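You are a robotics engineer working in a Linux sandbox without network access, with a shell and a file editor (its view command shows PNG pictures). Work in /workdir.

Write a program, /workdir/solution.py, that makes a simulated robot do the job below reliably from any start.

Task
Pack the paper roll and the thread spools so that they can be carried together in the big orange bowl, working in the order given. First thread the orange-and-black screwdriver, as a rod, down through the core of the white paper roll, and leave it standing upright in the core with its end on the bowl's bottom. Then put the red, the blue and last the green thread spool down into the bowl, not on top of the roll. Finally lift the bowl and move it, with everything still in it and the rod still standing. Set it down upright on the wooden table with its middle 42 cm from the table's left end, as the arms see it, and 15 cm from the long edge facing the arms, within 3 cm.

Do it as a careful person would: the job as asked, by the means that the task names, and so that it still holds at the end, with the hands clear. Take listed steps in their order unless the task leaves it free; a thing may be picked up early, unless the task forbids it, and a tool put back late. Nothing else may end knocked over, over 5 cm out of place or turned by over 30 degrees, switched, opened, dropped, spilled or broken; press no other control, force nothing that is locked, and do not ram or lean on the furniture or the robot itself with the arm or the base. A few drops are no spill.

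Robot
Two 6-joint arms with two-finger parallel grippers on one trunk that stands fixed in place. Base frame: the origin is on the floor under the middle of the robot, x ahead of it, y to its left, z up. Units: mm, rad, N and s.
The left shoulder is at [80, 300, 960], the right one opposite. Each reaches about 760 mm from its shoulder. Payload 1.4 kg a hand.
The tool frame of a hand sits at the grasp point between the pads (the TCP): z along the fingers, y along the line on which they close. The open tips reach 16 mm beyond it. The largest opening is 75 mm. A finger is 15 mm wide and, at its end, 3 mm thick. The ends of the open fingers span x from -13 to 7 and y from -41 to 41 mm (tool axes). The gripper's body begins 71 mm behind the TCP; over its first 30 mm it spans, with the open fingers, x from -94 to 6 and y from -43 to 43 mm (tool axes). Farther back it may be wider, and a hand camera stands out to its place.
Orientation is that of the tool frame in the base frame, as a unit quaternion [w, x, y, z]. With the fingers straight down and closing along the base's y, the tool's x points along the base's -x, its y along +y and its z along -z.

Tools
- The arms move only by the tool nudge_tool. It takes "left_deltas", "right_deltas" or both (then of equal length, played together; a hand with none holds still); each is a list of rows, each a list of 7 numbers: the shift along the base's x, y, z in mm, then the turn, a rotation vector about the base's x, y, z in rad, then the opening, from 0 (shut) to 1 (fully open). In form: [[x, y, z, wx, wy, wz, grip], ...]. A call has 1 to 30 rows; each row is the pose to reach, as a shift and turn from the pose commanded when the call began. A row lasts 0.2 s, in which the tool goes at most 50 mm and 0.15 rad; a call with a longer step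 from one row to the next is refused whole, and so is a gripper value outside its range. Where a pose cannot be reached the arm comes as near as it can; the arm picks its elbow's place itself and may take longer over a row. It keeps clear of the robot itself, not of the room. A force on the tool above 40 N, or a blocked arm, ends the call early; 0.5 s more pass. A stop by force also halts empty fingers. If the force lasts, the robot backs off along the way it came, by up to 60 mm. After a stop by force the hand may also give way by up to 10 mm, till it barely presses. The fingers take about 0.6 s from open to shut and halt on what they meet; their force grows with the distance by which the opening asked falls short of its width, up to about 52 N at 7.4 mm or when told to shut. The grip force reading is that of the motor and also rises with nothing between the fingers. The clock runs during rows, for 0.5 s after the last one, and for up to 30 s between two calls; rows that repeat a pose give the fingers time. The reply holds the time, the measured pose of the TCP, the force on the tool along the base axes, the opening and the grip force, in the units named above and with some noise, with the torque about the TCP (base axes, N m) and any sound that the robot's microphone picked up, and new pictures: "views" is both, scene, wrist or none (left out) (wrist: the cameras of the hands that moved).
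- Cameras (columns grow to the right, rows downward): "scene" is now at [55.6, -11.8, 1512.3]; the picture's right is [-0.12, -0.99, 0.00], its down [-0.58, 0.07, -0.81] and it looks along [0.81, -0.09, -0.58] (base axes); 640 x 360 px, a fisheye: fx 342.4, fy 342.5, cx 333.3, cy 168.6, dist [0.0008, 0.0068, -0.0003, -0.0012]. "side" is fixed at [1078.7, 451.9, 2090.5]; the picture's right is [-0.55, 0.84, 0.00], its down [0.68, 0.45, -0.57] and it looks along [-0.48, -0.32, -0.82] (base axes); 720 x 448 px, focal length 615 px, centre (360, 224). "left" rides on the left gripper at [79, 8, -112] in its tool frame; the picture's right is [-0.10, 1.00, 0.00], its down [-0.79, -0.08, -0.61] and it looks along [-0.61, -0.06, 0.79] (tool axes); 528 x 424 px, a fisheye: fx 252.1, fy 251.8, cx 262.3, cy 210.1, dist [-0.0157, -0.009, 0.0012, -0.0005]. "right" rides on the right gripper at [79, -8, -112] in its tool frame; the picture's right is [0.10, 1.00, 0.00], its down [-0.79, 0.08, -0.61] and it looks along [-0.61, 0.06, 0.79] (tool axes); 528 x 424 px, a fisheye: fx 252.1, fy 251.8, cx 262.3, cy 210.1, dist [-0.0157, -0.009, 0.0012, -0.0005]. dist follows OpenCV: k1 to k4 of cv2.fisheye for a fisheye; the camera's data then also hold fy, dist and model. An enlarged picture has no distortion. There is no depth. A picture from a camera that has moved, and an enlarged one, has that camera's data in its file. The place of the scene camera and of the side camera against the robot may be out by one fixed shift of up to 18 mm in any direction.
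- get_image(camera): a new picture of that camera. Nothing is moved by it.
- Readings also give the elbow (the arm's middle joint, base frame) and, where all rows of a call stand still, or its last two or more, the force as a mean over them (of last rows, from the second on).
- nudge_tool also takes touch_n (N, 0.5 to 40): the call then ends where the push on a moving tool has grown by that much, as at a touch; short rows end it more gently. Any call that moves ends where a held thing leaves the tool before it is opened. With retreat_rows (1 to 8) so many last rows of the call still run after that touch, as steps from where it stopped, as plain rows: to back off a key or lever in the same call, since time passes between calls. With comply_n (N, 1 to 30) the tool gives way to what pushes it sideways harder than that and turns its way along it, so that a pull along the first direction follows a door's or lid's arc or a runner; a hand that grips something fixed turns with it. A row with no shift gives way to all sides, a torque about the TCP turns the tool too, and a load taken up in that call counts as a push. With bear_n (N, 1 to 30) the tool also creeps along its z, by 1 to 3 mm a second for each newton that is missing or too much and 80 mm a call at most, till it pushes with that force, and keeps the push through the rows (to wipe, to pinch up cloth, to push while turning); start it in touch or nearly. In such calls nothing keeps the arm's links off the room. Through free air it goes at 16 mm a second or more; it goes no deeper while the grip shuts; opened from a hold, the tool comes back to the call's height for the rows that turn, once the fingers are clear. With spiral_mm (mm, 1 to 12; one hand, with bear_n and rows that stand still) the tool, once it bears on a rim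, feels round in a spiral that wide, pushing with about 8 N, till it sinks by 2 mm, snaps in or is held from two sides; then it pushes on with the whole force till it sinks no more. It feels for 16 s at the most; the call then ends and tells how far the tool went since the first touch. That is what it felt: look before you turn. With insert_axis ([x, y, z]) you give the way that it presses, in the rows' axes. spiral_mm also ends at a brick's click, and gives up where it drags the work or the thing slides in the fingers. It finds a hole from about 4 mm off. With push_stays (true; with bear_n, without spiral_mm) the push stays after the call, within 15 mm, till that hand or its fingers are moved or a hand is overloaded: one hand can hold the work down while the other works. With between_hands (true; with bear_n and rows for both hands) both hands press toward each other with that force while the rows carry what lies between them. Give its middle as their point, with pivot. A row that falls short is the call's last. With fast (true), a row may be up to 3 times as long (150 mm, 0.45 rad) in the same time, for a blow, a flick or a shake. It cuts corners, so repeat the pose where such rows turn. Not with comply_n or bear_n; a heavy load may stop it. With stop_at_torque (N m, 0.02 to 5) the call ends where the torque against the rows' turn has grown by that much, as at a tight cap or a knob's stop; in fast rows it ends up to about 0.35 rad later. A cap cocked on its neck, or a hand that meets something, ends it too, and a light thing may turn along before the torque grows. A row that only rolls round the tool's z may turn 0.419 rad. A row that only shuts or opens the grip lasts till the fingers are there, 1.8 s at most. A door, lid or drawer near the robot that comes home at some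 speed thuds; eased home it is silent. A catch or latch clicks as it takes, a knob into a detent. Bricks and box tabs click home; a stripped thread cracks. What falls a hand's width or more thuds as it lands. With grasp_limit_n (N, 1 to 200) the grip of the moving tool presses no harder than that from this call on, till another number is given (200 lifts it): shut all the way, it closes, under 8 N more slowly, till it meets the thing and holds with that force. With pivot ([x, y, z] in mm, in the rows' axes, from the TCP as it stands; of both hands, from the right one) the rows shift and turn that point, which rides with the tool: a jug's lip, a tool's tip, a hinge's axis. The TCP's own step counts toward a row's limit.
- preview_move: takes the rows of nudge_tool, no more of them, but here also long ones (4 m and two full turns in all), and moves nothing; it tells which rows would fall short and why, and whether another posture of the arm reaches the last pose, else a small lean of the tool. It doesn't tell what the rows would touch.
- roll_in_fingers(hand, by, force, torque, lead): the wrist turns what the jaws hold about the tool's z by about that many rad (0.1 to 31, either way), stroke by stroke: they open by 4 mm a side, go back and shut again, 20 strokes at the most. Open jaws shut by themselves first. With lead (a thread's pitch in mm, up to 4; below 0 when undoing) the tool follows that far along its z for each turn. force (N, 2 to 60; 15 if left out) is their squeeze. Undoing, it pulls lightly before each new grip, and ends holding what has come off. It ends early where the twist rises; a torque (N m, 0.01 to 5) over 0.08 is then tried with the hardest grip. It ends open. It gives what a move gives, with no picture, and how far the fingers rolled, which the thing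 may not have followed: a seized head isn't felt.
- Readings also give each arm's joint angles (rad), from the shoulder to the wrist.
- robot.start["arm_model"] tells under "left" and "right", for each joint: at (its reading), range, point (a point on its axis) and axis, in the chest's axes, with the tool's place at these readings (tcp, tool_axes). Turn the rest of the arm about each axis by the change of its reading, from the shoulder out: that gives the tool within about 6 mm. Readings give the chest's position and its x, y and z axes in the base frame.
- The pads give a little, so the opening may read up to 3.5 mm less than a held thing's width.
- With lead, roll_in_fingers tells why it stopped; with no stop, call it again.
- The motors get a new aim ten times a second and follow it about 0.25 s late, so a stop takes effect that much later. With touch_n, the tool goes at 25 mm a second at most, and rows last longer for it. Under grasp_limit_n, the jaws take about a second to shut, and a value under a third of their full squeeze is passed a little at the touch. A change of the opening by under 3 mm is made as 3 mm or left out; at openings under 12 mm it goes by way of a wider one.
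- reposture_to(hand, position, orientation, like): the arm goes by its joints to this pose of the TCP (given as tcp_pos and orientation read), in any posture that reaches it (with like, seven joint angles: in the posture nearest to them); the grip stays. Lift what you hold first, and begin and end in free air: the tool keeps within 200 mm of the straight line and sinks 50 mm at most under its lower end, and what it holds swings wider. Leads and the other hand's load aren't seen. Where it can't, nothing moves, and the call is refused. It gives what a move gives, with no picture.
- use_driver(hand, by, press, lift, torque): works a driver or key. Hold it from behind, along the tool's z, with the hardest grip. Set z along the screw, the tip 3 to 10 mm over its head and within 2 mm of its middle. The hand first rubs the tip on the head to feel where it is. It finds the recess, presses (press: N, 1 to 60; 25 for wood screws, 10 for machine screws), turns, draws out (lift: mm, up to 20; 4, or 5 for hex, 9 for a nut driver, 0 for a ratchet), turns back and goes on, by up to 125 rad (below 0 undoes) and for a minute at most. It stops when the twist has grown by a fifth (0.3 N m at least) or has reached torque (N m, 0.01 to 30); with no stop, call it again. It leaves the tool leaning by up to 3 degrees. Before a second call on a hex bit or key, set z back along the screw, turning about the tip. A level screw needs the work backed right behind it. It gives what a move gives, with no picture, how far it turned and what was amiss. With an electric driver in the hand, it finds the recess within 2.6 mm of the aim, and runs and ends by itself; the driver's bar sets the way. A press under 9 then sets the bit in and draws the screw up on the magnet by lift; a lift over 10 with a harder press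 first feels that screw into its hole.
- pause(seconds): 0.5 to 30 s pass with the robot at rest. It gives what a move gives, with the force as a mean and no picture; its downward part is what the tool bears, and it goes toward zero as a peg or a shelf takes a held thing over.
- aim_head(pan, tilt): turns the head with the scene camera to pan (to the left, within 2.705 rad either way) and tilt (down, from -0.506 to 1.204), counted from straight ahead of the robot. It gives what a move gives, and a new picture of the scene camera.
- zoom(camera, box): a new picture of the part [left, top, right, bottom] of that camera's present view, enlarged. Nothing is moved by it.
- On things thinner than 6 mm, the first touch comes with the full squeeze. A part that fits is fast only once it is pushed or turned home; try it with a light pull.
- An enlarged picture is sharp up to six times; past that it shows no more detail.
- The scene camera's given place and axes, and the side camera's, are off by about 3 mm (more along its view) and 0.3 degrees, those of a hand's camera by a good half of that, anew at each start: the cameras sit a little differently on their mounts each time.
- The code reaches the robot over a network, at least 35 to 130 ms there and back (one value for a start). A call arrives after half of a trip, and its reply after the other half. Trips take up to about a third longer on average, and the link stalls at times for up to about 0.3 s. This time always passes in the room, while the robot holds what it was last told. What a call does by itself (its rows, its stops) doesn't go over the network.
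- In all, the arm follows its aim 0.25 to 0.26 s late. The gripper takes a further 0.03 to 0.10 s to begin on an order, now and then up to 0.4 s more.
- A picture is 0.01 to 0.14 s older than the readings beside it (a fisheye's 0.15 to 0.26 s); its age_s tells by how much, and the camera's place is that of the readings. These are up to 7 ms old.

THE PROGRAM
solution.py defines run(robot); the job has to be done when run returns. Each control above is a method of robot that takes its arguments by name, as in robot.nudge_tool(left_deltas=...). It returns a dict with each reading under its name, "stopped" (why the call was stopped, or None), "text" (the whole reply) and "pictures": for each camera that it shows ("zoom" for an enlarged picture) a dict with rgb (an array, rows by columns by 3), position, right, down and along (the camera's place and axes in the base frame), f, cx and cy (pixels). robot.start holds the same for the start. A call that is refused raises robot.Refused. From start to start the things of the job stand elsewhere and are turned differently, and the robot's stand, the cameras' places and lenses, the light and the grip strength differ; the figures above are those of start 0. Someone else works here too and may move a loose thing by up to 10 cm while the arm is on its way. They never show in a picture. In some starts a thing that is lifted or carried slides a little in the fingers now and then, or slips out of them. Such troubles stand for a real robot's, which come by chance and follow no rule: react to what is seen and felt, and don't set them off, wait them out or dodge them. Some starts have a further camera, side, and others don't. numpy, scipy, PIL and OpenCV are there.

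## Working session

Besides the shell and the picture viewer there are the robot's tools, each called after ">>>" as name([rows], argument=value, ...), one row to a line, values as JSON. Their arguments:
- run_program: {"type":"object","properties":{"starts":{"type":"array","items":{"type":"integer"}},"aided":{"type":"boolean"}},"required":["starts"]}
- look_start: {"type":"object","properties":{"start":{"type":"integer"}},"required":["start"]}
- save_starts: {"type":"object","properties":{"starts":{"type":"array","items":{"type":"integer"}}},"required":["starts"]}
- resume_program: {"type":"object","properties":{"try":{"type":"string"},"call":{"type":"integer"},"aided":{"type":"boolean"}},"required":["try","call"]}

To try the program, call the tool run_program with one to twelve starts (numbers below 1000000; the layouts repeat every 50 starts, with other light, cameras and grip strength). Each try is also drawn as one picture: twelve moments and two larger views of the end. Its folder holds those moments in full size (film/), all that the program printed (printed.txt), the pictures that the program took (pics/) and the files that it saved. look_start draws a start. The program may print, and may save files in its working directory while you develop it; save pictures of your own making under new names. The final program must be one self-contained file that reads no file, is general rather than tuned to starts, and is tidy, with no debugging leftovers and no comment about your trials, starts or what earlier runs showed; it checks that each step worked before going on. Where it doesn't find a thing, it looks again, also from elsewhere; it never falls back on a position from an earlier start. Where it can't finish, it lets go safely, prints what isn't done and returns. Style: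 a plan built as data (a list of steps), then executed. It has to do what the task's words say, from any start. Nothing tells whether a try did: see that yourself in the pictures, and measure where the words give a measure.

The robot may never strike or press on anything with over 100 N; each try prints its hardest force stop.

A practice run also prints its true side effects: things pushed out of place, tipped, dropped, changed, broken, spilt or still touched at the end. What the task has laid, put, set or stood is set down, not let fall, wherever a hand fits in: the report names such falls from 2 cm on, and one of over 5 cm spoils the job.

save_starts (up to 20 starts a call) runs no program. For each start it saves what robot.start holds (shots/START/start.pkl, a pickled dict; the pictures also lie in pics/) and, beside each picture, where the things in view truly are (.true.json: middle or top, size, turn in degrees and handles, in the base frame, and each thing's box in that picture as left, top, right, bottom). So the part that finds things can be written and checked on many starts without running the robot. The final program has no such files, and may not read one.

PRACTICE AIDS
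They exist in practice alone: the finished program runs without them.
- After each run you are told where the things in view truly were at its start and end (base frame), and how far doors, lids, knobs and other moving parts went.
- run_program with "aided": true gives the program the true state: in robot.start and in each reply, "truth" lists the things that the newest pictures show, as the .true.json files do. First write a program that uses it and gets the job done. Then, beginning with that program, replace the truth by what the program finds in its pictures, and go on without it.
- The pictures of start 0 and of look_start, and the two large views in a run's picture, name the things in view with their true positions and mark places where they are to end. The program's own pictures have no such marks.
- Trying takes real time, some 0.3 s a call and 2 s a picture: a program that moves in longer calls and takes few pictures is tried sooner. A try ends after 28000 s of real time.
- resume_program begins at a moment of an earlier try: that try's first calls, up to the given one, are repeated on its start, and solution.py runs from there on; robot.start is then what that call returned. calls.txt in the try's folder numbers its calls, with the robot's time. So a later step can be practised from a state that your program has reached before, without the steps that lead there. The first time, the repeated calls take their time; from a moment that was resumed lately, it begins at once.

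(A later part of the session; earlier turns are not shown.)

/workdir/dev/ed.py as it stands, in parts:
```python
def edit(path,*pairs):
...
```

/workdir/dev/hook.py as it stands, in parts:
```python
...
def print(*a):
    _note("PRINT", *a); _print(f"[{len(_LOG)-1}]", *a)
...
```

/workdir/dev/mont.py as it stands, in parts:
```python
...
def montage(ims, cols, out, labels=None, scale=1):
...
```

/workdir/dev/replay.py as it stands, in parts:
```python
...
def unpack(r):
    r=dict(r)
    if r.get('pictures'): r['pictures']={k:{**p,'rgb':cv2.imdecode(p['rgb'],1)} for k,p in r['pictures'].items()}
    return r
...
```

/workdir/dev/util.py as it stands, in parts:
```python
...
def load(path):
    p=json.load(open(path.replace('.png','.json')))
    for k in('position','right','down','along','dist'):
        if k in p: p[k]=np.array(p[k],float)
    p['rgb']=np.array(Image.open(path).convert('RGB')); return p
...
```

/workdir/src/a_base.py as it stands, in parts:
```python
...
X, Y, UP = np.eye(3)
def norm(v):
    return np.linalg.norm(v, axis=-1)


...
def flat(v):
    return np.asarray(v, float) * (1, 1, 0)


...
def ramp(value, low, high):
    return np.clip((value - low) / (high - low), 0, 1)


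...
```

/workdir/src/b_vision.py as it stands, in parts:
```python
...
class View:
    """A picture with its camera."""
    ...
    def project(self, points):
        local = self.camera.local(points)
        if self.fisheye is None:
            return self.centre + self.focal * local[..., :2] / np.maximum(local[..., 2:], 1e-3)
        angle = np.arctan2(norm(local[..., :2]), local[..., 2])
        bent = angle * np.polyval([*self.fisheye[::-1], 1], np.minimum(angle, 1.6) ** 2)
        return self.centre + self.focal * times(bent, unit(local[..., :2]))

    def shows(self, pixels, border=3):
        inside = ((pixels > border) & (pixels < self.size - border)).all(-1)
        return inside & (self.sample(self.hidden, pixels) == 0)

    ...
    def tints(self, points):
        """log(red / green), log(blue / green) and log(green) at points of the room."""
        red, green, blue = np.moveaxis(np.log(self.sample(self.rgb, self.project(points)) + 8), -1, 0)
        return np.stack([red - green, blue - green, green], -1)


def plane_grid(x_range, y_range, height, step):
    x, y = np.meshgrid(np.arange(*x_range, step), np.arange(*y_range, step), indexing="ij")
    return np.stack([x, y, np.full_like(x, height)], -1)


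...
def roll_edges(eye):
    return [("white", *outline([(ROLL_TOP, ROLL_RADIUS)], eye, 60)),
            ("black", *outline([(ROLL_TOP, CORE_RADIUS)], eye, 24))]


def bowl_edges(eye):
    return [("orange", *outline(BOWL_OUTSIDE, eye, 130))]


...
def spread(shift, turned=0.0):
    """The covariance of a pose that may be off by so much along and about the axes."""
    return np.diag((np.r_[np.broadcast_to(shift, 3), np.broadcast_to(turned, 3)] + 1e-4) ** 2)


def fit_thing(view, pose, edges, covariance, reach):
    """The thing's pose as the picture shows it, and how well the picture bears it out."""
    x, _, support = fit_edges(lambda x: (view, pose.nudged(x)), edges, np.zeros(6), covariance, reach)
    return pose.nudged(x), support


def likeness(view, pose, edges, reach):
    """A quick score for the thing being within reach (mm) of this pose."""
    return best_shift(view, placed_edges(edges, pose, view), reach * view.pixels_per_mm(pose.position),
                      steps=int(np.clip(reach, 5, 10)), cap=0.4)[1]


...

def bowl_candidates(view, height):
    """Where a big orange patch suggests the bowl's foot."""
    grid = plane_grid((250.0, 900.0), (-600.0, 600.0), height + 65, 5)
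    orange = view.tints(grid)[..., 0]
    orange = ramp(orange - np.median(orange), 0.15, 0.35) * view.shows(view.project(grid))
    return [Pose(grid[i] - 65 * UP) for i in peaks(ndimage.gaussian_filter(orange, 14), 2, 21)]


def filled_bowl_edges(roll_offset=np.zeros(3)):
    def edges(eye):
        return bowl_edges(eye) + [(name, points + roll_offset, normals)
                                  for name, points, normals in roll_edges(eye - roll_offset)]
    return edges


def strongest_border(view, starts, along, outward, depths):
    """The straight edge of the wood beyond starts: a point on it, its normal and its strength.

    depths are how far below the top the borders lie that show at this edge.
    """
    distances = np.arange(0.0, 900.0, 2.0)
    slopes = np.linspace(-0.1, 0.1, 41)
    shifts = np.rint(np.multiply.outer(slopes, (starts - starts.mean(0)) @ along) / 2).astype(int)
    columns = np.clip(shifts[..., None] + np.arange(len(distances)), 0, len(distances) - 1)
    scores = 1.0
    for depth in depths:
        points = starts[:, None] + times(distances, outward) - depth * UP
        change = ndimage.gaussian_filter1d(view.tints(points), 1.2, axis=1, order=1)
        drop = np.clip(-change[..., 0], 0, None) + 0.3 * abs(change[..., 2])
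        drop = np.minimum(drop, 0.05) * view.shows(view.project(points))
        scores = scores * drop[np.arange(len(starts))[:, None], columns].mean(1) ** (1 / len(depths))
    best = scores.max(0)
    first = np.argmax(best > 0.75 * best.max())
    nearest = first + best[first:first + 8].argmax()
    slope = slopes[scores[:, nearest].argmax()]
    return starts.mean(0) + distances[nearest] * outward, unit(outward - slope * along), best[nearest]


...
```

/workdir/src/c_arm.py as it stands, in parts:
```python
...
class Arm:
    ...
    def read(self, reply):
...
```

```bash
cd /workdir; sed -n 290,560p src/e_job.py; cat dev/hook.py dev/build.sh dev/tt.sh dev/replay.py
```

```text
            self.scene.loose[name], grasp = thing, thing @ hold.inverse
            self.descend({arm: way_down(arm, grasp, gaps)}, 6)
        self.fingers([arm], 0)
        hold = arm.pose.inverse @ self.scene.loose.pop(name)
        arm.load, arm.hold, arm.grasp = name, hold + -hold.position[1] * Y, arm.pose
        self.check_hold(arm)
        self.straight({arm: backed_off(arm, arm.pose, HOVER * UP)})
        self.check_hold(arm)

    def release(self, arms, opening):
        """Open the fingers a little and draw them up and away."""
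        for arm in arms:
            arm.load = None
        self.fingers(arms, opening)
        self.straight({arm: way_down(arm, arm.pose, HOVER) for arm in arms}, 12)

    def lay_down(self, arm, pose):
        """Put what the hand holds on the table."""
        self.travel(arm, backed_off(arm, pose, HOVER * UP))
        self.check_hold(arm)
        self.descend({arm: backed_off(arm, pose, times([25, 10, 3, -1], UP))}, HOVER)
        name = arm.load
        self.scene.loose[name] = arm.pose @ arm.hold
        self.release([arm], OPENINGS[name])

    def stand_aside(self, arm):
        """Take a laden hand back over the place where it took its load, and look for the bowl anew."""
        above = backed_off(arm, arm.grasp, times([140, 110, 85, HOVER], UP))
        self.travel(arm, above[np.argmax(leeway(arm.joints_for(above)) > 0.02)])
        self.check_hold(arm)
        self.look_around()

    def recover(self):
        """After trouble: put the bowl down, forget what has left the fingers, get the hands clear."""
        scene = self.scene
        if self.holder("bowl"):
            self.put_bowl_down(flat(self.held_bowl().position) + scene.table.height * UP)
        for arm in self.arms:
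            if arm.load and not arm.holds:
                arm.load = None
                self.fingers([arm], OPENINGS["bowl"])
            for _ in range(3):
                if scene.table and scene.clearance(arm, arm.joints, laden=True) < 12:
                    self.straight({arm: way_down(arm, arm.pose, 40)}, 12)

    def give_up(self):
        """Put back what is still held, and take the arms away."""
        for arm in self.arms:
            if arm.load:
                self.lay_down(arm, arm.grasp)
        if self.scene.table:
            self.park()

    # ---- the steps

    def survey(self):
        scene = self.scene
        for arm in self.arms:
            if arm.pose.position[2] < TABLE_ABOUT + 100:
                above = flat(arm.pose.position) + (TABLE_ABOUT + 125) * UP
                self.straight({arm: Pose(above, turn(Y, -0.2) @ arm.pose.axes)}, 30)
            if scene.table:
                self.travel(arm, arm.parking)
            else:
                self.through(arm, [arm.joints, arm.parking])
        self.find_bowl()
        table, strength = find_table(self.aim_head(), scene.bowl.position)
        if strength < 0.012:
            raise Trouble("the table's edges are not to be seen")
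        scene.table = table
        self.look_around()
        for arm in self.arms:
            for index, wrist in enumerate(CALIBRATION_WRISTS):
                self.look_from(arm, scene.bowl.at(80), (290, 350), lambda j: norm(j[:, 4:] - wrist), 55)
                self.sight_bowl(arm, 50 if index < 2 else 25, 0.5)
            self.travel(arm, arm.parking)

    def thread_rod(self):
        scene = self.scene
        if self.holder("screwdriver"):
            self.stand_aside(self.holder("screwdriver"))
        elif "screwdriver" not in scene.packed:
            self.take_rod()
        if self.holder("screwdriver"):
            self.insert_rod(self.holder("screwdriver"))
        self.park()
        self.find_bowl()
        if not self.rod_stands():
            arm = self.arms[0]
            self.look_from(arm, scene.bowl.at(140), (280, 330), lambda j: abs(j[:, 4:]).sum(1), 50)
            if not self.rod_stands(arm):
                del scene.packed["screwdriver"]
                raise Trouble("the screwdriver doesn't stand in the core")

    def take_rod(self):
        """Take the screwdriver so that it can be threaded, first laying it otherwise if need be."""
        for _ in range(3):
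            if not self.look_around("screwdriver"):
                raise Trouble("the screwdriver is not to be seen")
            arm = min(self.arms, key=lambda a: norm(a.base - self.scene.loose["screwdriver"].position))
            grasp, laying = rod_handling(self.scene, arm)
            self.take(arm, "screwdriver", grasp)
            if not laying:
                return
            self.lay_down(arm, laying)
        raise Trouble("the screwdriver can't be laid so that it can be threaded")

    def insert_rod(self, arm):
        scene = self.scene
        watcher, = (other for other in self.arms if other is not arm)
        for _ in range(3):
            (direction, leans), cost = threading(scene, arm, arm.hold)
            if not np.isfinite(cost):
                self.lay_down(arm, arm.grasp)
                raise Trouble("the hand can't reach the core as it holds the screwdriver")
            self.travel(arm, threading_poses(scene, arm.hold, direction, leans[0], THREADING_DEPTHS[0]))
            self.check_hold(arm)
            self.look_from(watcher, scene.bowl.at(135), (280, 330), lambda j: abs(j[:, 4:]).sum(1), 50)
            self.sight_bowl(watcher)
            middle = (arm.pose @ arm.hold).at(-65)
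            views = [self.picture(camera, middle, 150, of_load=True) for camera in (None, watcher)]
            if self.measure_load(arm, views, rod_edges, np.linspace(-0.4, 0.4, 11), 20) < 15:
                break
        way = threading_poses(scene, arm.hold, direction, leans[1:], THREADING_DEPTHS[1:])
        self.descend({arm: way}, 20)
        self.check_hold(arm)
        scene.packed["screwdriver"] = scene.bowl.inverse @ arm.pose @ arm.hold
        arm.load = None
        self.fingers([arm], FULL_OPENING)
        self.straight({arm: arm.pose + -70 * unit(flat(arm.pose.axis)) + 15 * UP})

    def pack_spool(self, colour):
        scene = self.scene
        if self.holder(colour):
            self.stand_aside(self.holder(colour))
        elif self.look_around(colour):
            arm = min(self.arms, key=lambda a: norm(a.base - scene.loose[colour].position) - 200 * a.side)
            poses, costs = grasps(scene, arm, colour, scene.loose[colour], OPENINGS[colour])
            costs = costs + abs(GRASP_TILTS - 0.6)[:, None]
            self.take(arm, colour, poses[cheapest(costs, f"the {colour} spool is out of reach")])
        looks = [(arm, scene.bowl.at(GAP_STANDING) + GAP_RADIUS * heading(around * arm.side))
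                 for around in (2.4, 1.2) for arm in self.arms]
        if self.holder(colour):
            looks.insert(0, (self.holder(colour), self.put_in_gap(self.holder(colour))))
        for arm, spot in looks:
            if self.spool_lies_in_bowl(colour, arm, spot):
                scene.loose.pop(colour, None)
                return
            self.travel(arm, arm.parking)
        scene.packed.pop(colour, None)
        raise Trouble(f"the {colour} spool is not to be seen in the bowl")

    def put_in_gap(self, arm):
        """Put the spool down between the roll and the bowl's wall. Tells where."""
        scene, colour = self.scene, arm.load
        for _ in range(3):
            placing = spool_placing(scene, arm)
            self.travel(arm, way_into_gap(scene, arm, scene.bowl @ placing)[0])
            self.check_hold(arm)
            self.sight_bowl(arm)
            view = self.picture(arm, (arm.pose @ arm.hold).position, 50, of_load=True)
            if self.measure_load(arm, [view], spool_edges, np.linspace(-0.6, 0.6, 7), 10) < 5:
                break
        way = way_into_gap(scene, arm, scene.bowl @ placing)
        self.descend({arm: way[1:]}, 16)
        self.check_hold(arm)
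        spot = scene.bowl.local((arm.pose @ arm.hold).position)
        scene.packed[colour] = Pose(GAP_RADIUS * unit(flat(spot)) + GAP_STANDING * UP)
        arm.load = None
        self.fingers([arm], arm.width + RELEASE_PLAY)
        self.straight({arm: way[2]}, 10)
        self.straight({arm: way[0]})
        return scene.things[colour].position

    def carry_bowl(self, from_left_end, from_front_edge):
        scene, table = self.scene, self.scene.table
        goal = table.corner + from_left_end * table.rightward + (from_front_edge - AIM_NEARER) * table.inward
        self.look_around()
        self.take_bowl(goal)
        for _ in range(3):
            self.move_bowl(flat(scene.bowl.position) + (table.height + CARRY_HEIGHT) * UP, 8)
            if scene.bowl.position[2] > table.height + 0.6 * CARRY_HEIGHT:
                break
        else:
            raise Trouble("the bowl doesn't come off the table")
        while norm(flat(goal - scene.bowl.position)) > 25:
            way = flat(goal - scene.bowl.position)
            self.move_bowl(goal - way + way / np.ceil(norm(way) / 90) + CARRY_HEIGHT * UP, 14)
        self.put_bowl_down(goal)
        self.look_around()
        if norm(scene.bowl.position - goal) > 12:
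            raise Trouble("the bowl is not at its place")
        if not self.rod_stands():
            raise Trouble("the screwdriver is not to be seen standing")

    def take_bowl(self, goal):
        """Take the bowl by its rim with both hands."""
        scene = self.scene
        holds = dict(zip(self.arms, rim_grasps(scene, goal - scene.bowl.position)))
        for arm, hold in holds.items():
            arm.opening = OPENINGS["bowl"]
            self.travel(arm, way_down(arm, scene.bowl @ hold, HOVER))
        for arm in self.arms:
            self.sight_bowl(arm)
        self.descend({arm: way_down(arm, scene.bowl @ hold, [40, 22, 8, 0]) for arm, hold in holds.items()}, 6)
        self.fingers(self.arms, 0)
        for arm in self.arms:
            arm.load, arm.hold = "bowl", arm.pose.inverse @ scene.bowl
        for arm in self.arms:
            self.check_hold(arm)

    def held_bowl(self):
        """The bowl's pose as the hands tell it."""
        left, right = (arm.pose @ arm.hold for arm in self.arms)
        return left.nudged(left.change_to(right) / 2)

    def hands_for(self, place):
        """The hands' poses that have the bowl upright at a place."""
        bowl = self.held_bowl()
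        return {arm: Pose(flat(arm.pose.position + place - bowl.position)
                          + (place[2] + bowl.local(arm.pose.position)[2]) * UP, arm.pose.axes)
                for arm in self.arms}

    def move_bowl(self, place, speed):
        """Move the held bowl, and see how it then hangs in the fingers."""
        self.straight(self.hands_for(place), speed)
        for arm in self.arms:
            self.check_hold(arm)
        left, right = self.arms
        left.hold = left.pose.inverse @ self.held_bowl()
        views = [self.picture(None, self.held_bowl().at(55), 160, of_load=True),
                 *(self.picture(arm, of_load=True) for arm in self.arms)]
        self.measure_load(left, views, self.scene.bowl_edges, [0.0], 16)
        self.scene.bowl = left.pose @ left.hold
        right.hold = right.pose.inverse @ self.scene.bowl

    def put_bowl_down(self, place):
        ways = {arm: pose + times([16, 7, 1, -4], UP) for arm, pose in self.hands_for(place).items()}
        self.descend(ways, np.inf, 5)
        self.scene.bowl = Pose(flat(self.held_bowl().position) + place[2] * UP)
        self.release(self.arms, OPENINGS["bowl"])

    def attempt(self, action, says):
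        try:
            action()
            return True
        except Trouble as trouble:
            print(f"{says}: {trouble}")
            return False

    def perform(self, step):
        for _ in range(ATTEMPTS):
            if self.attempt(lambda: getattr(self, step["do"])(**step["with"]), step["says"]):
                return True
            self.attempt(self.recover, "get clear")
        return False


def run(robot):
    job = Job(robot)
    for index, step in enumerate(PLAN):
        if not job.perform(step):
            job.attempt(job.give_up, "let go")
            print("Not done:", "; ".join(left["says"] for left in PLAN[index:]))
            return
    print("Done.")


# ================= development hook (not part of the final program)
import pickle as _pk, sys as _sys, traceback as _tb, io as _io
np.set_printoptions(precision=1, suppress=True, linewidth=200)
_LOG = []; _TRACE = []
def _note(*a):
    _TRACE.append(f"[{len(_LOG)-1}] " + " ".join(str(x) for x in a))
def _pack(r):
    r = dict(r)
    if r.get("pictures"):
        r["pictures"] = {k: {**p, "rgb": cv2.imencode(".png", p["rgb"])[1]} for k, p in r["pictures"].items()}
    return r
class _Rec:
    def __init__(s, robot):
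        s.robot = robot; s.start = robot.start; s.Refused = robot.Refused; _LOG.append(("start", {}, _pack(robot.start)))
    def __getattr__(s, name):
        def f(**kw):
            who = ">".join(fr.name for fr in _tb.extract_stack()[:-2] if fr.name in Job.__dict__ or fr.name in Rig.__dict__)
            who = who.replace("perform>", "").replace(">straight>play", "").replace(">through>play", "").replace(">picture", "").replace(">lower>close_in", ">lower")
            try: r = getattr(s.robot, name)(**kw)
            except s.Refused as e:
                _LOG.append((name, kw, {"refused": str(e)})); _note(who, name, "REFUSED", e); raise
            _LOG.append((name, kw, _pack(r)))
            ex = ""
            for h in ("left", "right"):
                if h + "_deltas" in kw:
                    ex += f" {h[0]}:{len(kw[h+'_deltas'])} p{np.array(r[h+'_tcp_pos'])} F{np.array(r[h+'_wrist_force'])} w{r[h+'_grip_width']}"
            if name == "nudge_tool" and _GOAL: ex += " miss " + " ".join(str(a.model(inverse(a.base, Pose(r[a.name+'_tcp_pos'], Rotation.from_quat(np.roll(r[a.name+'_orientation'],-1)).as_matrix())))[0].position - t.position) for a, t in _GOAL.items())
            _note(who, name if name != "nudge_tool" else "", kw.get("camera", ""), ex, r.get("stopped") or "", [l for l in r["text"].split("\n") if "reach" in l or "sound" in l or "heard" in l] or "")
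            return r
        return f
_GOAL = {}
_st = Rig.straight
def _straight(self, targets, *a, **k):
    _GOAL.update(targets)
    try: return _st(self, targets, *a, **k)
    finally: _GOAL.clear()
Rig.straight = _straight
_fe = fit_edges
_FITS = []
def fit_edges(model, edges, mean, covariance, reach, *a, **k):
    x, c, su = _fe(model, edges, mean, covariance, reach, *a, **k)
    v0, p0 = model(mean); v1, p1 = model(x)
    d = (v1.camera.inverse @ p1).position - (v0.camera.inverse @ p0).position
    if _KEEP: _FITS.append((len(_LOG) - 1, edges, v0, p0, v1, p1, su))
    if _sys._getframe(2).f_code.co_name not in ("fit_spool",):
        _note("   fit", edges.__name__, f"{su:.2f}", "moved", v0.camera.axes @ d, "at", p1.position)
    return x, c, su
_KEEP = False
_print = print
def print(*a):
    _note("PRINT", *a); _print(f"[{len(_LOG)-1}]", *a)
_run = run
def run(robot):
    try: _run(_Rec(robot))
    finally:
        if not _KEEP:
            _pk.dump(_LOG, open("log.pkl", "wb")); open("trace.txt", "w").write("\n".join(_TRACE) + "\n")
#!/bin/bash
cd /workdir; cat src/a_base.py src/b_vision.py src/c_arm.py src/d_scene.py src/e_job.py > solution.py
[ "$1" = final ] || cat dev/hook.py >> solution.py
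python3 -c "import ast;ast.parse(open('solution.py').read())"; wc -l solution.py
#!/bin/bash
# tt.sh run from to : compact trace
awk -v a=$2 -v b=$3 '{n=substr($1,2,length($1)-2)+0; if(n>=a&&n<=b)print}' /workdir/runs/$1/trace.txt | grep -v "fit roll_edges" | sed -E 's/ +/ /g; s/\[ /[/g; s/ \]/]/g; s/(thread_rod|pack_spool|carry_bowl|survey)>//; s/>descend>/>desc>/' | cut -c1-${4:-210}
import sys,pickle,cv2,numpy as np,io,contextlib,types
sys.path.insert(0,'/workdir/dev'); from mont import montage
def unpack(r):
    r=dict(r)
    if r.get('pictures'): r['pictures']={k:{**p,'rgb':cv2.imdecode(p['rgb'],1)} for k,p in r['pictures'].items()}
    return r
class End(BaseException): pass
class Fake:
    class Refused(Exception): pass
    def __init__(s,L,stop=None): s.L=L; s.i=0; s.start=unpack(L[0][2]); s.stop=stop
    def __getattr__(s,name):
        def f(**kw):
            s.i+=1
            if s.i>=len(s.L) or s.L[s.i][0]!=name or (s.stop and s.i>s.stop): raise End()
            if 'refused' in s.L[s.i][2]: raise Fake.Refused(s.L[s.i][2]['refused'])
            return unpack(s.L[s.i][2])
        return f
def replay(run,src=None,stop=None):
    L=pickle.load(open(run+'/log.pkl','rb')); M=types.ModuleType('sol'); sys.modules['sol']=M; G=M.__dict__
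    exec(compile(open(src or run+'/solution.py').read(),'sol','exec'),G); G['_KEEP']=True
    init=G['Job'].__init__
    def keep(self,r): init(self,r); G['JOB']=self
    G['Job'].__init__=keep
    try:
        with contextlib.redirect_stdout(io.StringIO()): G['run'](Fake(L,stop))
    except End: pass
    return G,L
def overlay(G,fit,size=420,crop=True):
    i,edges,v0,p0,v1,p1,su=fit
    im=(255*(np.clip(v1.rgb,0,255)/255)**0.7).astype(np.uint8)
    if getattr(v1,'hidden',None) is not None: im[v1.hidden>0]=im[v1.hidden>0]*0.7+np.array([0,0,70])
    P=[np.concatenate([v.project(e[1]) for e in G['placed_edges'](edges,p,v)]) for v,p in((v0,p0),(v1,p1))]
    o=np.zeros(2); side=max(im.shape[:2])
    if crop:
        A=np.clip(np.concatenate(P),0,v1.size); c=(A.min(0)+A.max(0))/2; side=min((A.max(0)-A.min(0)).max()*1.25+30,side); o=c-side/2
    k=size/side; im=cv2.warpAffine(im,np.array([[k,0,-o[0]*k+(k-1)/2],[0,k,-o[1]*k+(k-1)/2]]),(size,size))
    for pts,col in zip(P,((255,0,255),(0,255,0))):
        for p in pts: cv2.circle(im,tuple(np.clip((p-o)*k,-9,9999).astype(int)),1,col,-1)
    return im
if __name__=='__main__':
    ids=[int(a) for a in sys.argv[2:]]; G,L=replay(sys.argv[1],stop=max(ids)+1)
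    F=[f for f in G['_FITS'] if f[0] in ids and f[1].__name__!='roll_edges']
    montage([overlay(G,f) for f in F],3,'dev/m.png',[f'{f[0]} {f[6]:.2f}' for f in F])
```

```bash
cd /workdir; cat runs/010_start4/trace.txt | cut -c1-200 | head -30; cat dev/pics.py; ls dev shots/4 shots/4/pics
```

```text
[1] attempt>survey    l:9 p[ 305.3  300.  1022. ] F[ 0.1  0.9 -1.8] w75.0 miss [-0.2  0.3 -3. ]  
[2] attempt>survey    l:13 p[ 245.4  533.1 1061.7] F[-2.1 -2.2 -2.5] w75.0  
[3] attempt>survey    r:8 p[ 281.9 -448.1 1025.7] F[-0.7  1.3 -2.9] w75.0 miss [0.  0.7 0.7]  
[4] attempt>survey    r:13 p[ 247.  -534.6 1058.1] F[-1.8  2.4 -2.3] w75.0  
[5] attempt>survey>find_bowl>aim_head aim_head    
[5]    fit edges 0.15 moved [-48.2   6.1  -8.8] at [ 621.8 -103.8  891.2]
[5]    fit edges 0.10 moved [-42.1 -20.5  -5.7] at [582.9 319.5 894.4]
[6] attempt>survey>find_bowl>aim_head aim_head    
[7] attempt>survey>find_bowl>aim_head aim_head    
[7]    fit edges 0.14 moved [-52.6  -8.   -3.5] at [ 622.4 -118.   896.5]
[7]    fit edges 0.13 moved [-43.7 -16.9  -5.4] at [586.3 328.1 894.6]
[8] attempt>survey>find_bowl>aim_head aim_head    
[9] attempt>survey>find_bowl>aim_head aim_head    
[9]    fit edges 0.12 moved [-51.2   5.8  -7.7] at [ 618.8 -104.2  892.3]
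[9]    fit edges 0.13 moved [-45.1 -31.1  -0.1] at [579.9 303.9 899.9]
[9] PRINT find the table and the bowl: the bowl is not to be seen
[10] attempt>survey    l:2 p[ 247.   535.1 1060.3] F[-0.5 -2.5 -1.9] w75.0  
[11] attempt>survey    r:2 p[ 246.5 -533.7 1059.6] F[-1.7  3.4 -4. ] w75.0  
[12] attempt>survey>find_bowl>aim_head aim_head    
[12]    fit edges 0.25 moved [65.6 32.  -1. ] at [740.7 -78.  899. ]
[12]    fit edges 0.13 moved [ 7.8 25.8 -1.3] at [632.8 365.8 898.7]
[13] attempt>survey>find_bowl>aim_head aim_head    
[14] attempt>survey>find_bowl>aim_head aim_head    
[14]    fit edges 0.21 moved [-28.6  12.  -10.4] at [646.4 -98.  889.6]
[14]    fit edges 0.12 moved [-44.4 -14.   -6.2] at [585.6 331.  893.8]
[15] attempt>survey>find_bowl>aim_head aim_head    
[16] attempt>survey>find_bowl>aim_head aim_head    
[16]    fit edges 0.13 moved [-52.9   5.6  -7.2] at [ 617.1 -104.4  892.8]
[16]    fit edges 0.10 moved [-47.8 -20.3  -4.6] at [577.2 314.7 895.4]
[16] PRINT find the table and the bowl: the bowl is not to be seen
import sys,re,pickle,cv2,numpy as np
sys.path.insert(0,'/workdir/dev'); from mont import montage
# usage: pics.py cols scale run:call ...
ims=[];lab=[];C={}
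for a in sys.argv[3:]:
    run,cs=a.split(':'); run='runs/'+run
    L=pickle.load(open(run+'/log.pkl','rb'))
    for c in cs.split(','):
        for k,p in L[int(c)][2]['pictures'].items():
            im=cv2.imdecode(p['rgb'],1); k_=424/im.shape[0]; im=cv2.resize(im,None,fx=k_,fy=k_,interpolation=cv2.INTER_AREA)
            ims.append(im[:, max(0,(im.shape[1]-528)//2):][:,:528]); lab.append(f'{run[5:]} {c}')
montage(ims,int(sys.argv[1]),'dev/m.png',lab,float(sys.argv[2]))
dev:
band.py
build.sh
cal.py
ctl.py
ctl2.py
dev
ed.py
ex2.py
ex3.py
fit0.pkl
fit0.py
fit1.pkl
fit1.py
hook.py
kin0.py
lib.py
m.png
m1.png
m2.png
mont.py
pics.py
replay.py
runs
shots
summ.py
t.py
t2.py
tc.py
tp.py
tr.py
tt.sh
tv.py
util.py
ws.py

shots/4:
pics
start.pkl

shots/4/pics:
000_left.json
000_left.png
000_left.true.json
000_right.json
000_right.png
000_right.true.json
000_scene.json
000_scene.png
000_scene.true.json
000_side.json
000_side.png
000_side.true.json
```

```bash
cd /workdir; cat > dev/tb.py <<'EOF'
import sys,pickle,cv2,numpy as np,glob,json,time
sys.path.insert(0,'dev'); from replay import unpack; from mont import montage
G={}
exec(open('src/a_base.py').read()+open('src/b_vision.py').read(),G)
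globals().update(G)
L=pickle.load(open('runs/010_start4/log.pkl','rb'))
v=View(unpack(L[5][2])['pictures']['scene'])
grid = plane_grid((250.0, 900.0), (-600.0, 600.0), 965, 5)
orange = v.tints(grid)[..., 0]
o=ramp(orange - np.median(orange), 0.15, 0.35) * v.shows(v.project(grid))
ims=[cv2.resize(v.rgb.astype(np.uint8),None,fx=1.5,fy=1.5)]
ims.append(cv2.resize((np.dstack([o]*3)*255).astype(np.uint8)[::-1,::-1],(960,540)))
montage(ims,1,'dev/m.png')
EOF
python3 dev/tb.py; cat shots/4/pics/000_scene.true.json | head -c 1500
```

```text
{"time_s": 0.0, "things": [{"name": "cross screwdriver", "centre": [436.0, -276.0, 915.0], "size": [204.0, 34.0, 31.0], "yaw": -14.0, "tilt": 0, "foot_top_z": [900.0, 931.0], "handles": [[381.0, -262.0, 915.0]], "box": [453, 253, 481, 333]}, {"name": "mixbowl", "top": [577.0, -50.0, 907.0], "size": [87.0, 87.0], "yaw": 90.0}, {"name": "red thread spool", "centre": [682.0, 370.0, 922.0], "size": [30.0, 30.0, 44.0], "yaw": 1.0, "tilt": 0, "foot_top_z": [900.0, 944.0], "box": [181, 197, 195, 217]}, {"name": "plastic bowl", "centre": [577.0, -50.0, 951.0], "size": [220.0, 214.0, 101.0], "yaw": 90.0, "tilt": 0, "foot_top_z": [900.0, 1001.0], "box": [301, 182, 407, 269]}, {"name": "blue thread spool", "centre": [431.0, 234.0, 922.0], "size": [30.0, 30.0, 44.0], "yaw": -145.0, "tilt": 0, "foot_top_z": [900.0, 944.0], "box": [206, 280, 226, 304]}, {"name": "green thread spool", "centre": [421.0, 151.0, 922.0], "size": [30.0, 30.0, 44.0], "yaw": -105.0, "tilt": 0, "foot_top_z": [900.0, 944.0], "box": [244, 286, 264, 311]}, {"name": "table edge", "top": [485.0, -450.0, 900.0], "size": [1200.0, 240.0], "yaw": 90.0}, {"name": "toilet roll", "centre": [577.0, -50.0, 956.0], "size": [108.0, 105.0, 98.0], "yaw": 90.0, "tilt": 0, "foot_top_z": [907.0, 1005.0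], "box": [329, 196, 380, 254]}]}
```

View /workdir/dev/m.png

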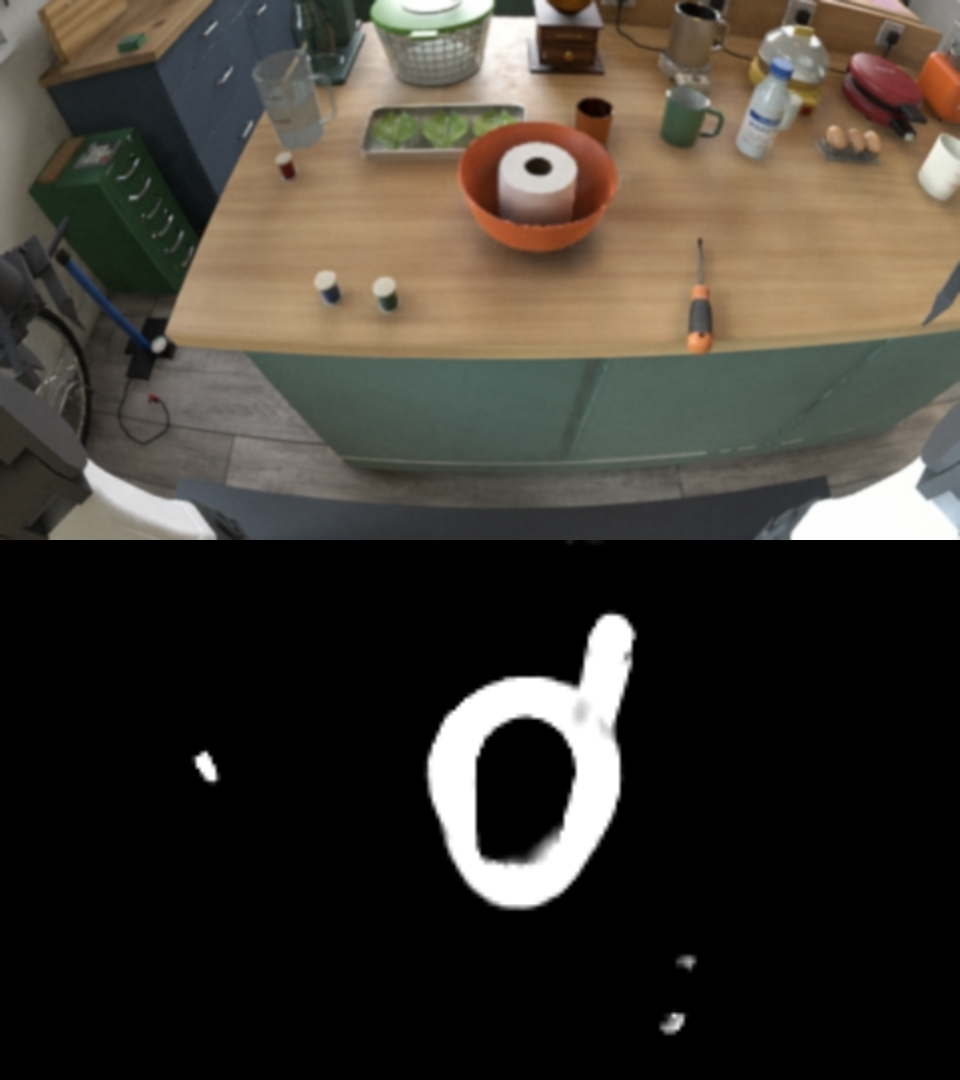

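```bash
cd /workdir; cat > /tmp/e.py <<'EOF'
import sys; sys.path.insert(0,'dev')
from ed import edit
edit('b_vision', ('def bowl_candidates','def strongest_border'), '''def bowl_candidates(view, height):
    """Where the picture is orange and suggests the bowl's outline, the likeliest first."""
    grid = plane_grid((250.0, 900.0), (-600.0, 600.0), height + 65, 5)
    orange = view.tints(grid)[..., 0]
    orange = ramp(orange - np.median(orange), 0.15, 0.35) * view.shows(view.project(grid))
    orange = ndimage.gaussian_filter(orange, 14)
    feet = grid[::8, ::8][orange[::8, ::8] > 0.4 * orange.max()] - 65 * UP
    return sorted(map(Pose, feet), key=lambda foot: -likeness(view, foot, filled_bowl_edges(), 30))[:3]


def filled_bowl_edges(roll_offset=np.zeros(3)):
    def edges(eye):
        return bowl_edges(eye) + [(name, points + roll_offset, normals)
                                  for name, points, normals in roll_edges(eye - roll_offset)]
    return edges


''')
EOF
cat dev/ed.py; python3 /tmp/e.py; grep -n "def strongest_border" src/b_vision.py
cat > dev/tb.py <<'EOF'
import sys,pickle,cv2,numpy as np,glob,json,time
sys.path.insert(0,'dev'); from replay import unpack; from mont import montage
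G={}
exec(open('src/a_base.py').read()+open('src/b_vision.py').read(),G)
globals().update(G)
def test(v,truth,tag):
    t=time.time(); out=[]
    for g in bowl_candidates(v,900.):
        b,s=fit_thing(v,g,filled_bowl_edges(),spread((100,100,10)),40); out.append(f"{s:.2f}/{norm(flat(b.position-truth)):.0f}")
    print(tag,out,f"{time.time()-t:.1f}s")
L=pickle.load(open('runs/010_start4/log.pkl','rb'))
for c in (5,6,8): test(View(unpack(L[c][2])['pictures']['scene']),np.array([577,-50,900.]),c)
for s in range(40):
    st=pickle.load(open(f'shots/{s}/start.pkl','rb'))
    T=json.load(open(f'shots/{s}/pics/000_scene.true.json'))['things']
    b=[t for t in T if t['name']=='plastic bowl']
    if b: test(View(st['pictures']['scene']),np.array(b[0]['centre']),f's{s}')
EOF
python3 dev/tb.py
```

```text
def edit(path,*pairs):
    s=open('/workdir/src/'+path+'.py').read()
    for old,new in zip(pairs[::2],pairs[1::2]):
        if isinstance(old,tuple):
            a=s.index(old[0]); b=s.index(old[1],a) if old[1] else len(s); s=s[:a]+new+s[b:]
        else:
            assert s.count(old)==1,(s.count(old),old); s=s.replace(old,new)
    open('/workdir/src/'+path+'.py','w').write(s)
305:def strongest_border(view, starts, along, outward, depths):
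5 ['0.92/9', '0.92/9', '0.92/9'] 0.5s
6 ['0.93/8', '0.93/8', '0.93/8'] 0.6s
8 ['0.93/9', '0.93/9', '0.93/9'] 0.6s
s0 ['0.99/6', '0.99/6', '0.99/6'] 0.6s
s1 ['0.95/1', '0.95/1', '0.95/1'] 0.6s
s2 ['0.95/14', '0.95/14', '0.94/14'] 0.6s
s3 ['0.93/9', '0.93/9', '0.93/9'] 0.6s
s4 ['0.93/9', '0.93/9', '0.93/9'] 0.6s
s5 ['0.91/9', '0.91/9', '0.91/9'] 0.6s
s6 ['0.98/17', '0.98/17', '0.98/17'] 0.6s
s7 ['0.88/5', '0.88/5', '0.88/5'] 0.6s
s8 ['1.00/11', '1.00/11', '1.00/11'] 0.6s
s9 ['1.00/14', '1.00/14', '1.00/14'] 0.7s
s10 ['1.00/11', '1.00/11', '1.00/11'] 0.6s
s11 ['0.99/4', '0.99/4', '0.99/4'] 0.5s
s12 ['0.95/11', '0.95/11', '0.95/11'] 0.7s
s13 ['0.99/2', '0.99/2', '0.99/2'] 0.6s
s14 ['0.99/14', '0.99/14', '0.99/14'] 0.6s
s15 ['0.99/13', '0.99/13', '0.99/13'] 0.7s
s16 ['0.94/4', '0.94/4', '0.94/4'] 0.7s
s17 ['0.87/7', '0.87/7', '0.87/7'] 0.6s
s18 ['0.96/13', '0.96/13', '0.96/13'] 0.4s
s19 ['0.98/6', '0.98/6', '0.98/6'] 0.6s
s20 ['0.97/7', '0.97/7', '0.97/7'] 0.4s
s21 ['0.97/8', '0.97/8', '0.97/8'] 0.6s
s22 ['1.00/4', '1.00/4', '1.00/4'] 0.6s
s23 ['0.98/16', '0.98/16', '0.98/16'] 0.7s
s24 ['0.92/7', '0.92/7', '0.92/7'] 0.7s
s25 ['0.92/15', '0.92/15', '0.92/15'] 0.6s
s26 ['1.00/15', '1.00/15', '1.00/15'] 0.7s
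s27 ['0.96/9', '0.96/9', '0.96/9'] 0.6s
s28 ['0.89/17', '0.89/17', '0.89/17'] 0.7s
s29 ['0.97/1', '0.97/1', '0.97/1'] 0.4s
s30 ['0.95/12', '0.95/12', '0.95/12'] 0.6s
s31 ['0.93/5', '0.93/5', '0.93/5'] 0.6s
s32 ['1.00/4', '1.00/4', '1.00/4'] 0.6s
s33 ['0.98/3', '0.98/3', '0.98/3'] 0.6s
s34 ['0.96/10', '0.96/10', '0.96/10'] 0.7s
s35 ['0.97/15', '0.97/15', '0.97/15'] 0.7s
s36 ['0.98/8', '0.98/8', '0.98/8'] 0.6s
s37 ['0.98/11', '0.98/11', '0.98/11'] 0.6s
s38 ['0.96/11', '0.97/11', '0.96/11'] 0.6s
s39 ['0.99/18', '0.99/18', '0.99/18'] 0.6s
```

```bash
cd /workdir; cat dev/tp.py; cat dev/lib.py | head -50; ls runs | tail -20; cat runs/010_start1/printed.txt
```

```text
import sys,pickle,json,glob,time
exec(''.join(open(f'src/{f}.py').read() for f in ('a_base','b_vision','c_arm','d_scene')))
np.set_printoptions(precision=2,suppress=True,linewidth=190)
def world(s,rng=None):
    st=pickle.load(open(f'shots/{s}/start.pkl','rb'))
    T={t['name']:t for f in glob.glob(f'shots/{s}/pics/*.true.json') for t in json.load(open(f))['things']}
    arms=[Arm(h,st) for h in('left','right')]
    for a in arms:
        a.joints=a.parking.copy()
        if rng: a.error[LASTING]=rng.uniform(-1,1,6)*np.radians([1.6,1.5,1.5,3,3,6])
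    sc=Scene(arms); e=T['table edge']['top']; sc.table=Table(np.array([e[0]-125,e[1]+950,900.]),X,-Y)
    sc.bowl=Pose(flat(T['plastic bowl']['centre'])+900*UP); sc.packed={'roll':Pose(np.zeros(3))}
    t=T['cross screwdriver']; d=np.radians(t['yaw'])+np.pi
    sc.loose={'screwdriver':lying_rod(np.array(t['centre'])+56*heading(d),d,900.)}
    for c in THREADS: sc.loose[c]=Pose(T[c+' thread spool']['centre'])
    sc.push_back_clutter()
    return sc
def tilts(p): return np.degrees([np.arccos(-p.axis[2]),np.arcsin(p.axes[2,1])]).round()
if __name__=='__main__':
  for s in map(int,sys.argv[1:]):
    t0=time.time(); sc=world(s,np.random.default_rng(s)); L,R=sc.arms; print(s,end=' ')
    try:
        for k in range(3):
            g,lay=rod_handling(sc,R); hold=g.inverse@sc.loose['screwdriver']; print(tilts(g),end=' ')
            if lay is None: break
            r=lay@hold; sc.loose['screwdriver']=lying_rod(r.position,bearing(r.axis),900.); print('->',r.position[:2].round(),np.degrees(bearing(r.axis)).round(),end=' ')
        (d,leans),c=threading(sc,R,hold); print('thread',round(d,2),leans[[0,-1]],round(c,2),end=' ')
        del sc.loose['screwdriver']; ax=unit(UP+0.17*heading(d)); sc.packed['screwdriver']=Pose(7*UP+160*ax,axes_along(ax))
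    except Trouble as e: print('TROUBLE',e,end=' ')
    print(round(time.time()-t0,1),end='\n    ')
    for c in THREADS:
        try:
            p,co=grasps(sc,L,c,sc.loose[c],56); co=co+abs(GRASP_TILTS-0.6)[:,None]; i=cheapest(co,'no grasp'); L.load=c; L.hold=p[i].inverse@sc.loose.pop(c)
            L.width=28.5; b=spool_placing(sc,L); sp=b@L.hold; print(c[0],tilts(p[i])[0],round(co[i],1),'>',tilts(b)[0],'az',np.degrees(bearing(sp.position)).round(),'sl',np.degrees(wrap(bearing(b.axis)-bearing(-sp.position))).round(),'r',norm(sp.position[:2]).round(),'h',sp.position[2].round(),end=' | ')
            L.load=None; sc.packed[c]=Pose(68*unit(flat(sp.position))+51*UP)
        except Trouble as e: print('TROUBLE',c,e,end=' ')
    try:
        goal=sc.table.corner+141*X-420*Y; gs=rim_grasps(sc,goal-sc.bowl.position); print('rim',np.degrees(bearing(gs[0].position)).round(),[tilts(g)[0] for g in gs],end=' ')
    except Trouble as e: print('TROUBLE',e,end=' ')
    print(round(time.time()-t0,1))
import numpy as np
from scipy.spatial.transform import Rotation as Rot
np.set_printoptions(precision=2,suppress=True,linewidth=170)
def unit(v): v=np.asarray(v,float); return v/np.linalg.norm(v)
def rv(w): return Rot.from_rotvec(w).as_matrix()
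def Rx(a): return rv([a,0,0])
def Ry(a): return rv([0,a,0])
def Rz(a): return rv([0,0,a])
def q2R(q): return Rot.from_quat([q[1],q[2],q[3],q[0]]).as_matrix()
def logR(R): return Rot.from_matrix(R).as_rotvec()
DOWN=np.diag([-1.,1,-1])
OFF=np.array([44.,0,166.3])
# own angles: azimuth, shoulder, elbow, pitch, yaw, roll
LO=np.array([-2.5,-1.53,0.3,-1.536,-1.536,-2.059]); HI=np.array([2.5,2.05,3.05,1.536,1.536,2.059])
def base(h): return np.array([60.,300. if h=='left' else -300.,960.])
def fk(h,q,full=False):
    A=Rz(q[0]); S=base(h)+A@[20,0,0]
    E=S+A@Ry(q[1])@[0,0,264.]
    P=E+A@Ry(q[1]+q[2]-np.pi/2)@[245.,0,60]
    B=A@Ry(q[1]+q[2]+q[3]-np.pi)
    W=P+B@[0,0,-74.]
    R=B@Rx(q[4])@Rz(q[5])@DOWN
    p=W+R@OFF
    return (p,R,S,E,P,W) if full else (p,R)
def ik(h,p,R):
    W=np.asarray(p)-R@OFF-base(h)
    az=np.arctan2(W[1],W[0]); rho=np.hypot(W[0],W[1])
    M=Rz(-az)@R@DOWN
    yaw=np.arcsin(np.clip(-M[1,2],-1,1)); pit=np.arctan2(M[0,2],M[2,2]); roll=np.arctan2(M[1,0],M[1,1])
    x=rho+74*np.sin(pit)-20; z=W[2]+74*np.cos(pit)
    L2=np.hypot(245,60); d=np.hypot(x,z)
    c=(d*d-264**2-L2**2)/(2*264*L2)
    if abs(c)>1: return None
    b=np.arccos(c)
    q2=np.arctan2(x,z)-np.arctan2(L2*np.sin(b),264+L2*np.cos(b))
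    q4=b+np.arctan2(60,245)
    return np.array([az,q2,q4,pit+np.pi-q2-q4,yaw,roll])
def margin(q):
    if q is None: return -1
    return float(min((q-LO).min(),(HI-q).min()))
def own(h,j):
    s=-1 if h=='left' else 1
    return np.array([s*j[0],j[1],j[3],j[4],-s*(j[5]-np.pi/2),-s*j[6]])
def project(p,X):
    d=np.asarray(X,float)-p['position']; x,y,z=d@p['right'],d@p['down'],d@p['along']
    if p.get('model')=='fisheye':
        r=np.hypot(x,y)+1e-9; th=np.arctan2(r,z); k=p['dist']
        td=th*(1+k[0]*th**2+k[1]*th**4+k[2]*th**6+k[3]*th**8)
        return np.stack([p['cx']+p['f']*td*x/r,p['cy']+p['fy']*td*y/r],-1)
    return np.stack([p['cx']+p['f']*x/z,p['cy']+p['f']*y/z],-1)
005_start24
005_start27
005_start3
005_start31
005_start33
005_start5
005_start8
006_start16
007_start0
007_start5
008_start0
008_start5
009_start0
009_start1
009_start2
009_start3
010_start1
010_start2
010_start3
010_start4
[56] stand the screwdriver in the roll's core: the screwdriver is no longer where it was
[201] carry the bowl to its place: the bowl is not at its place
[228] Done.
```

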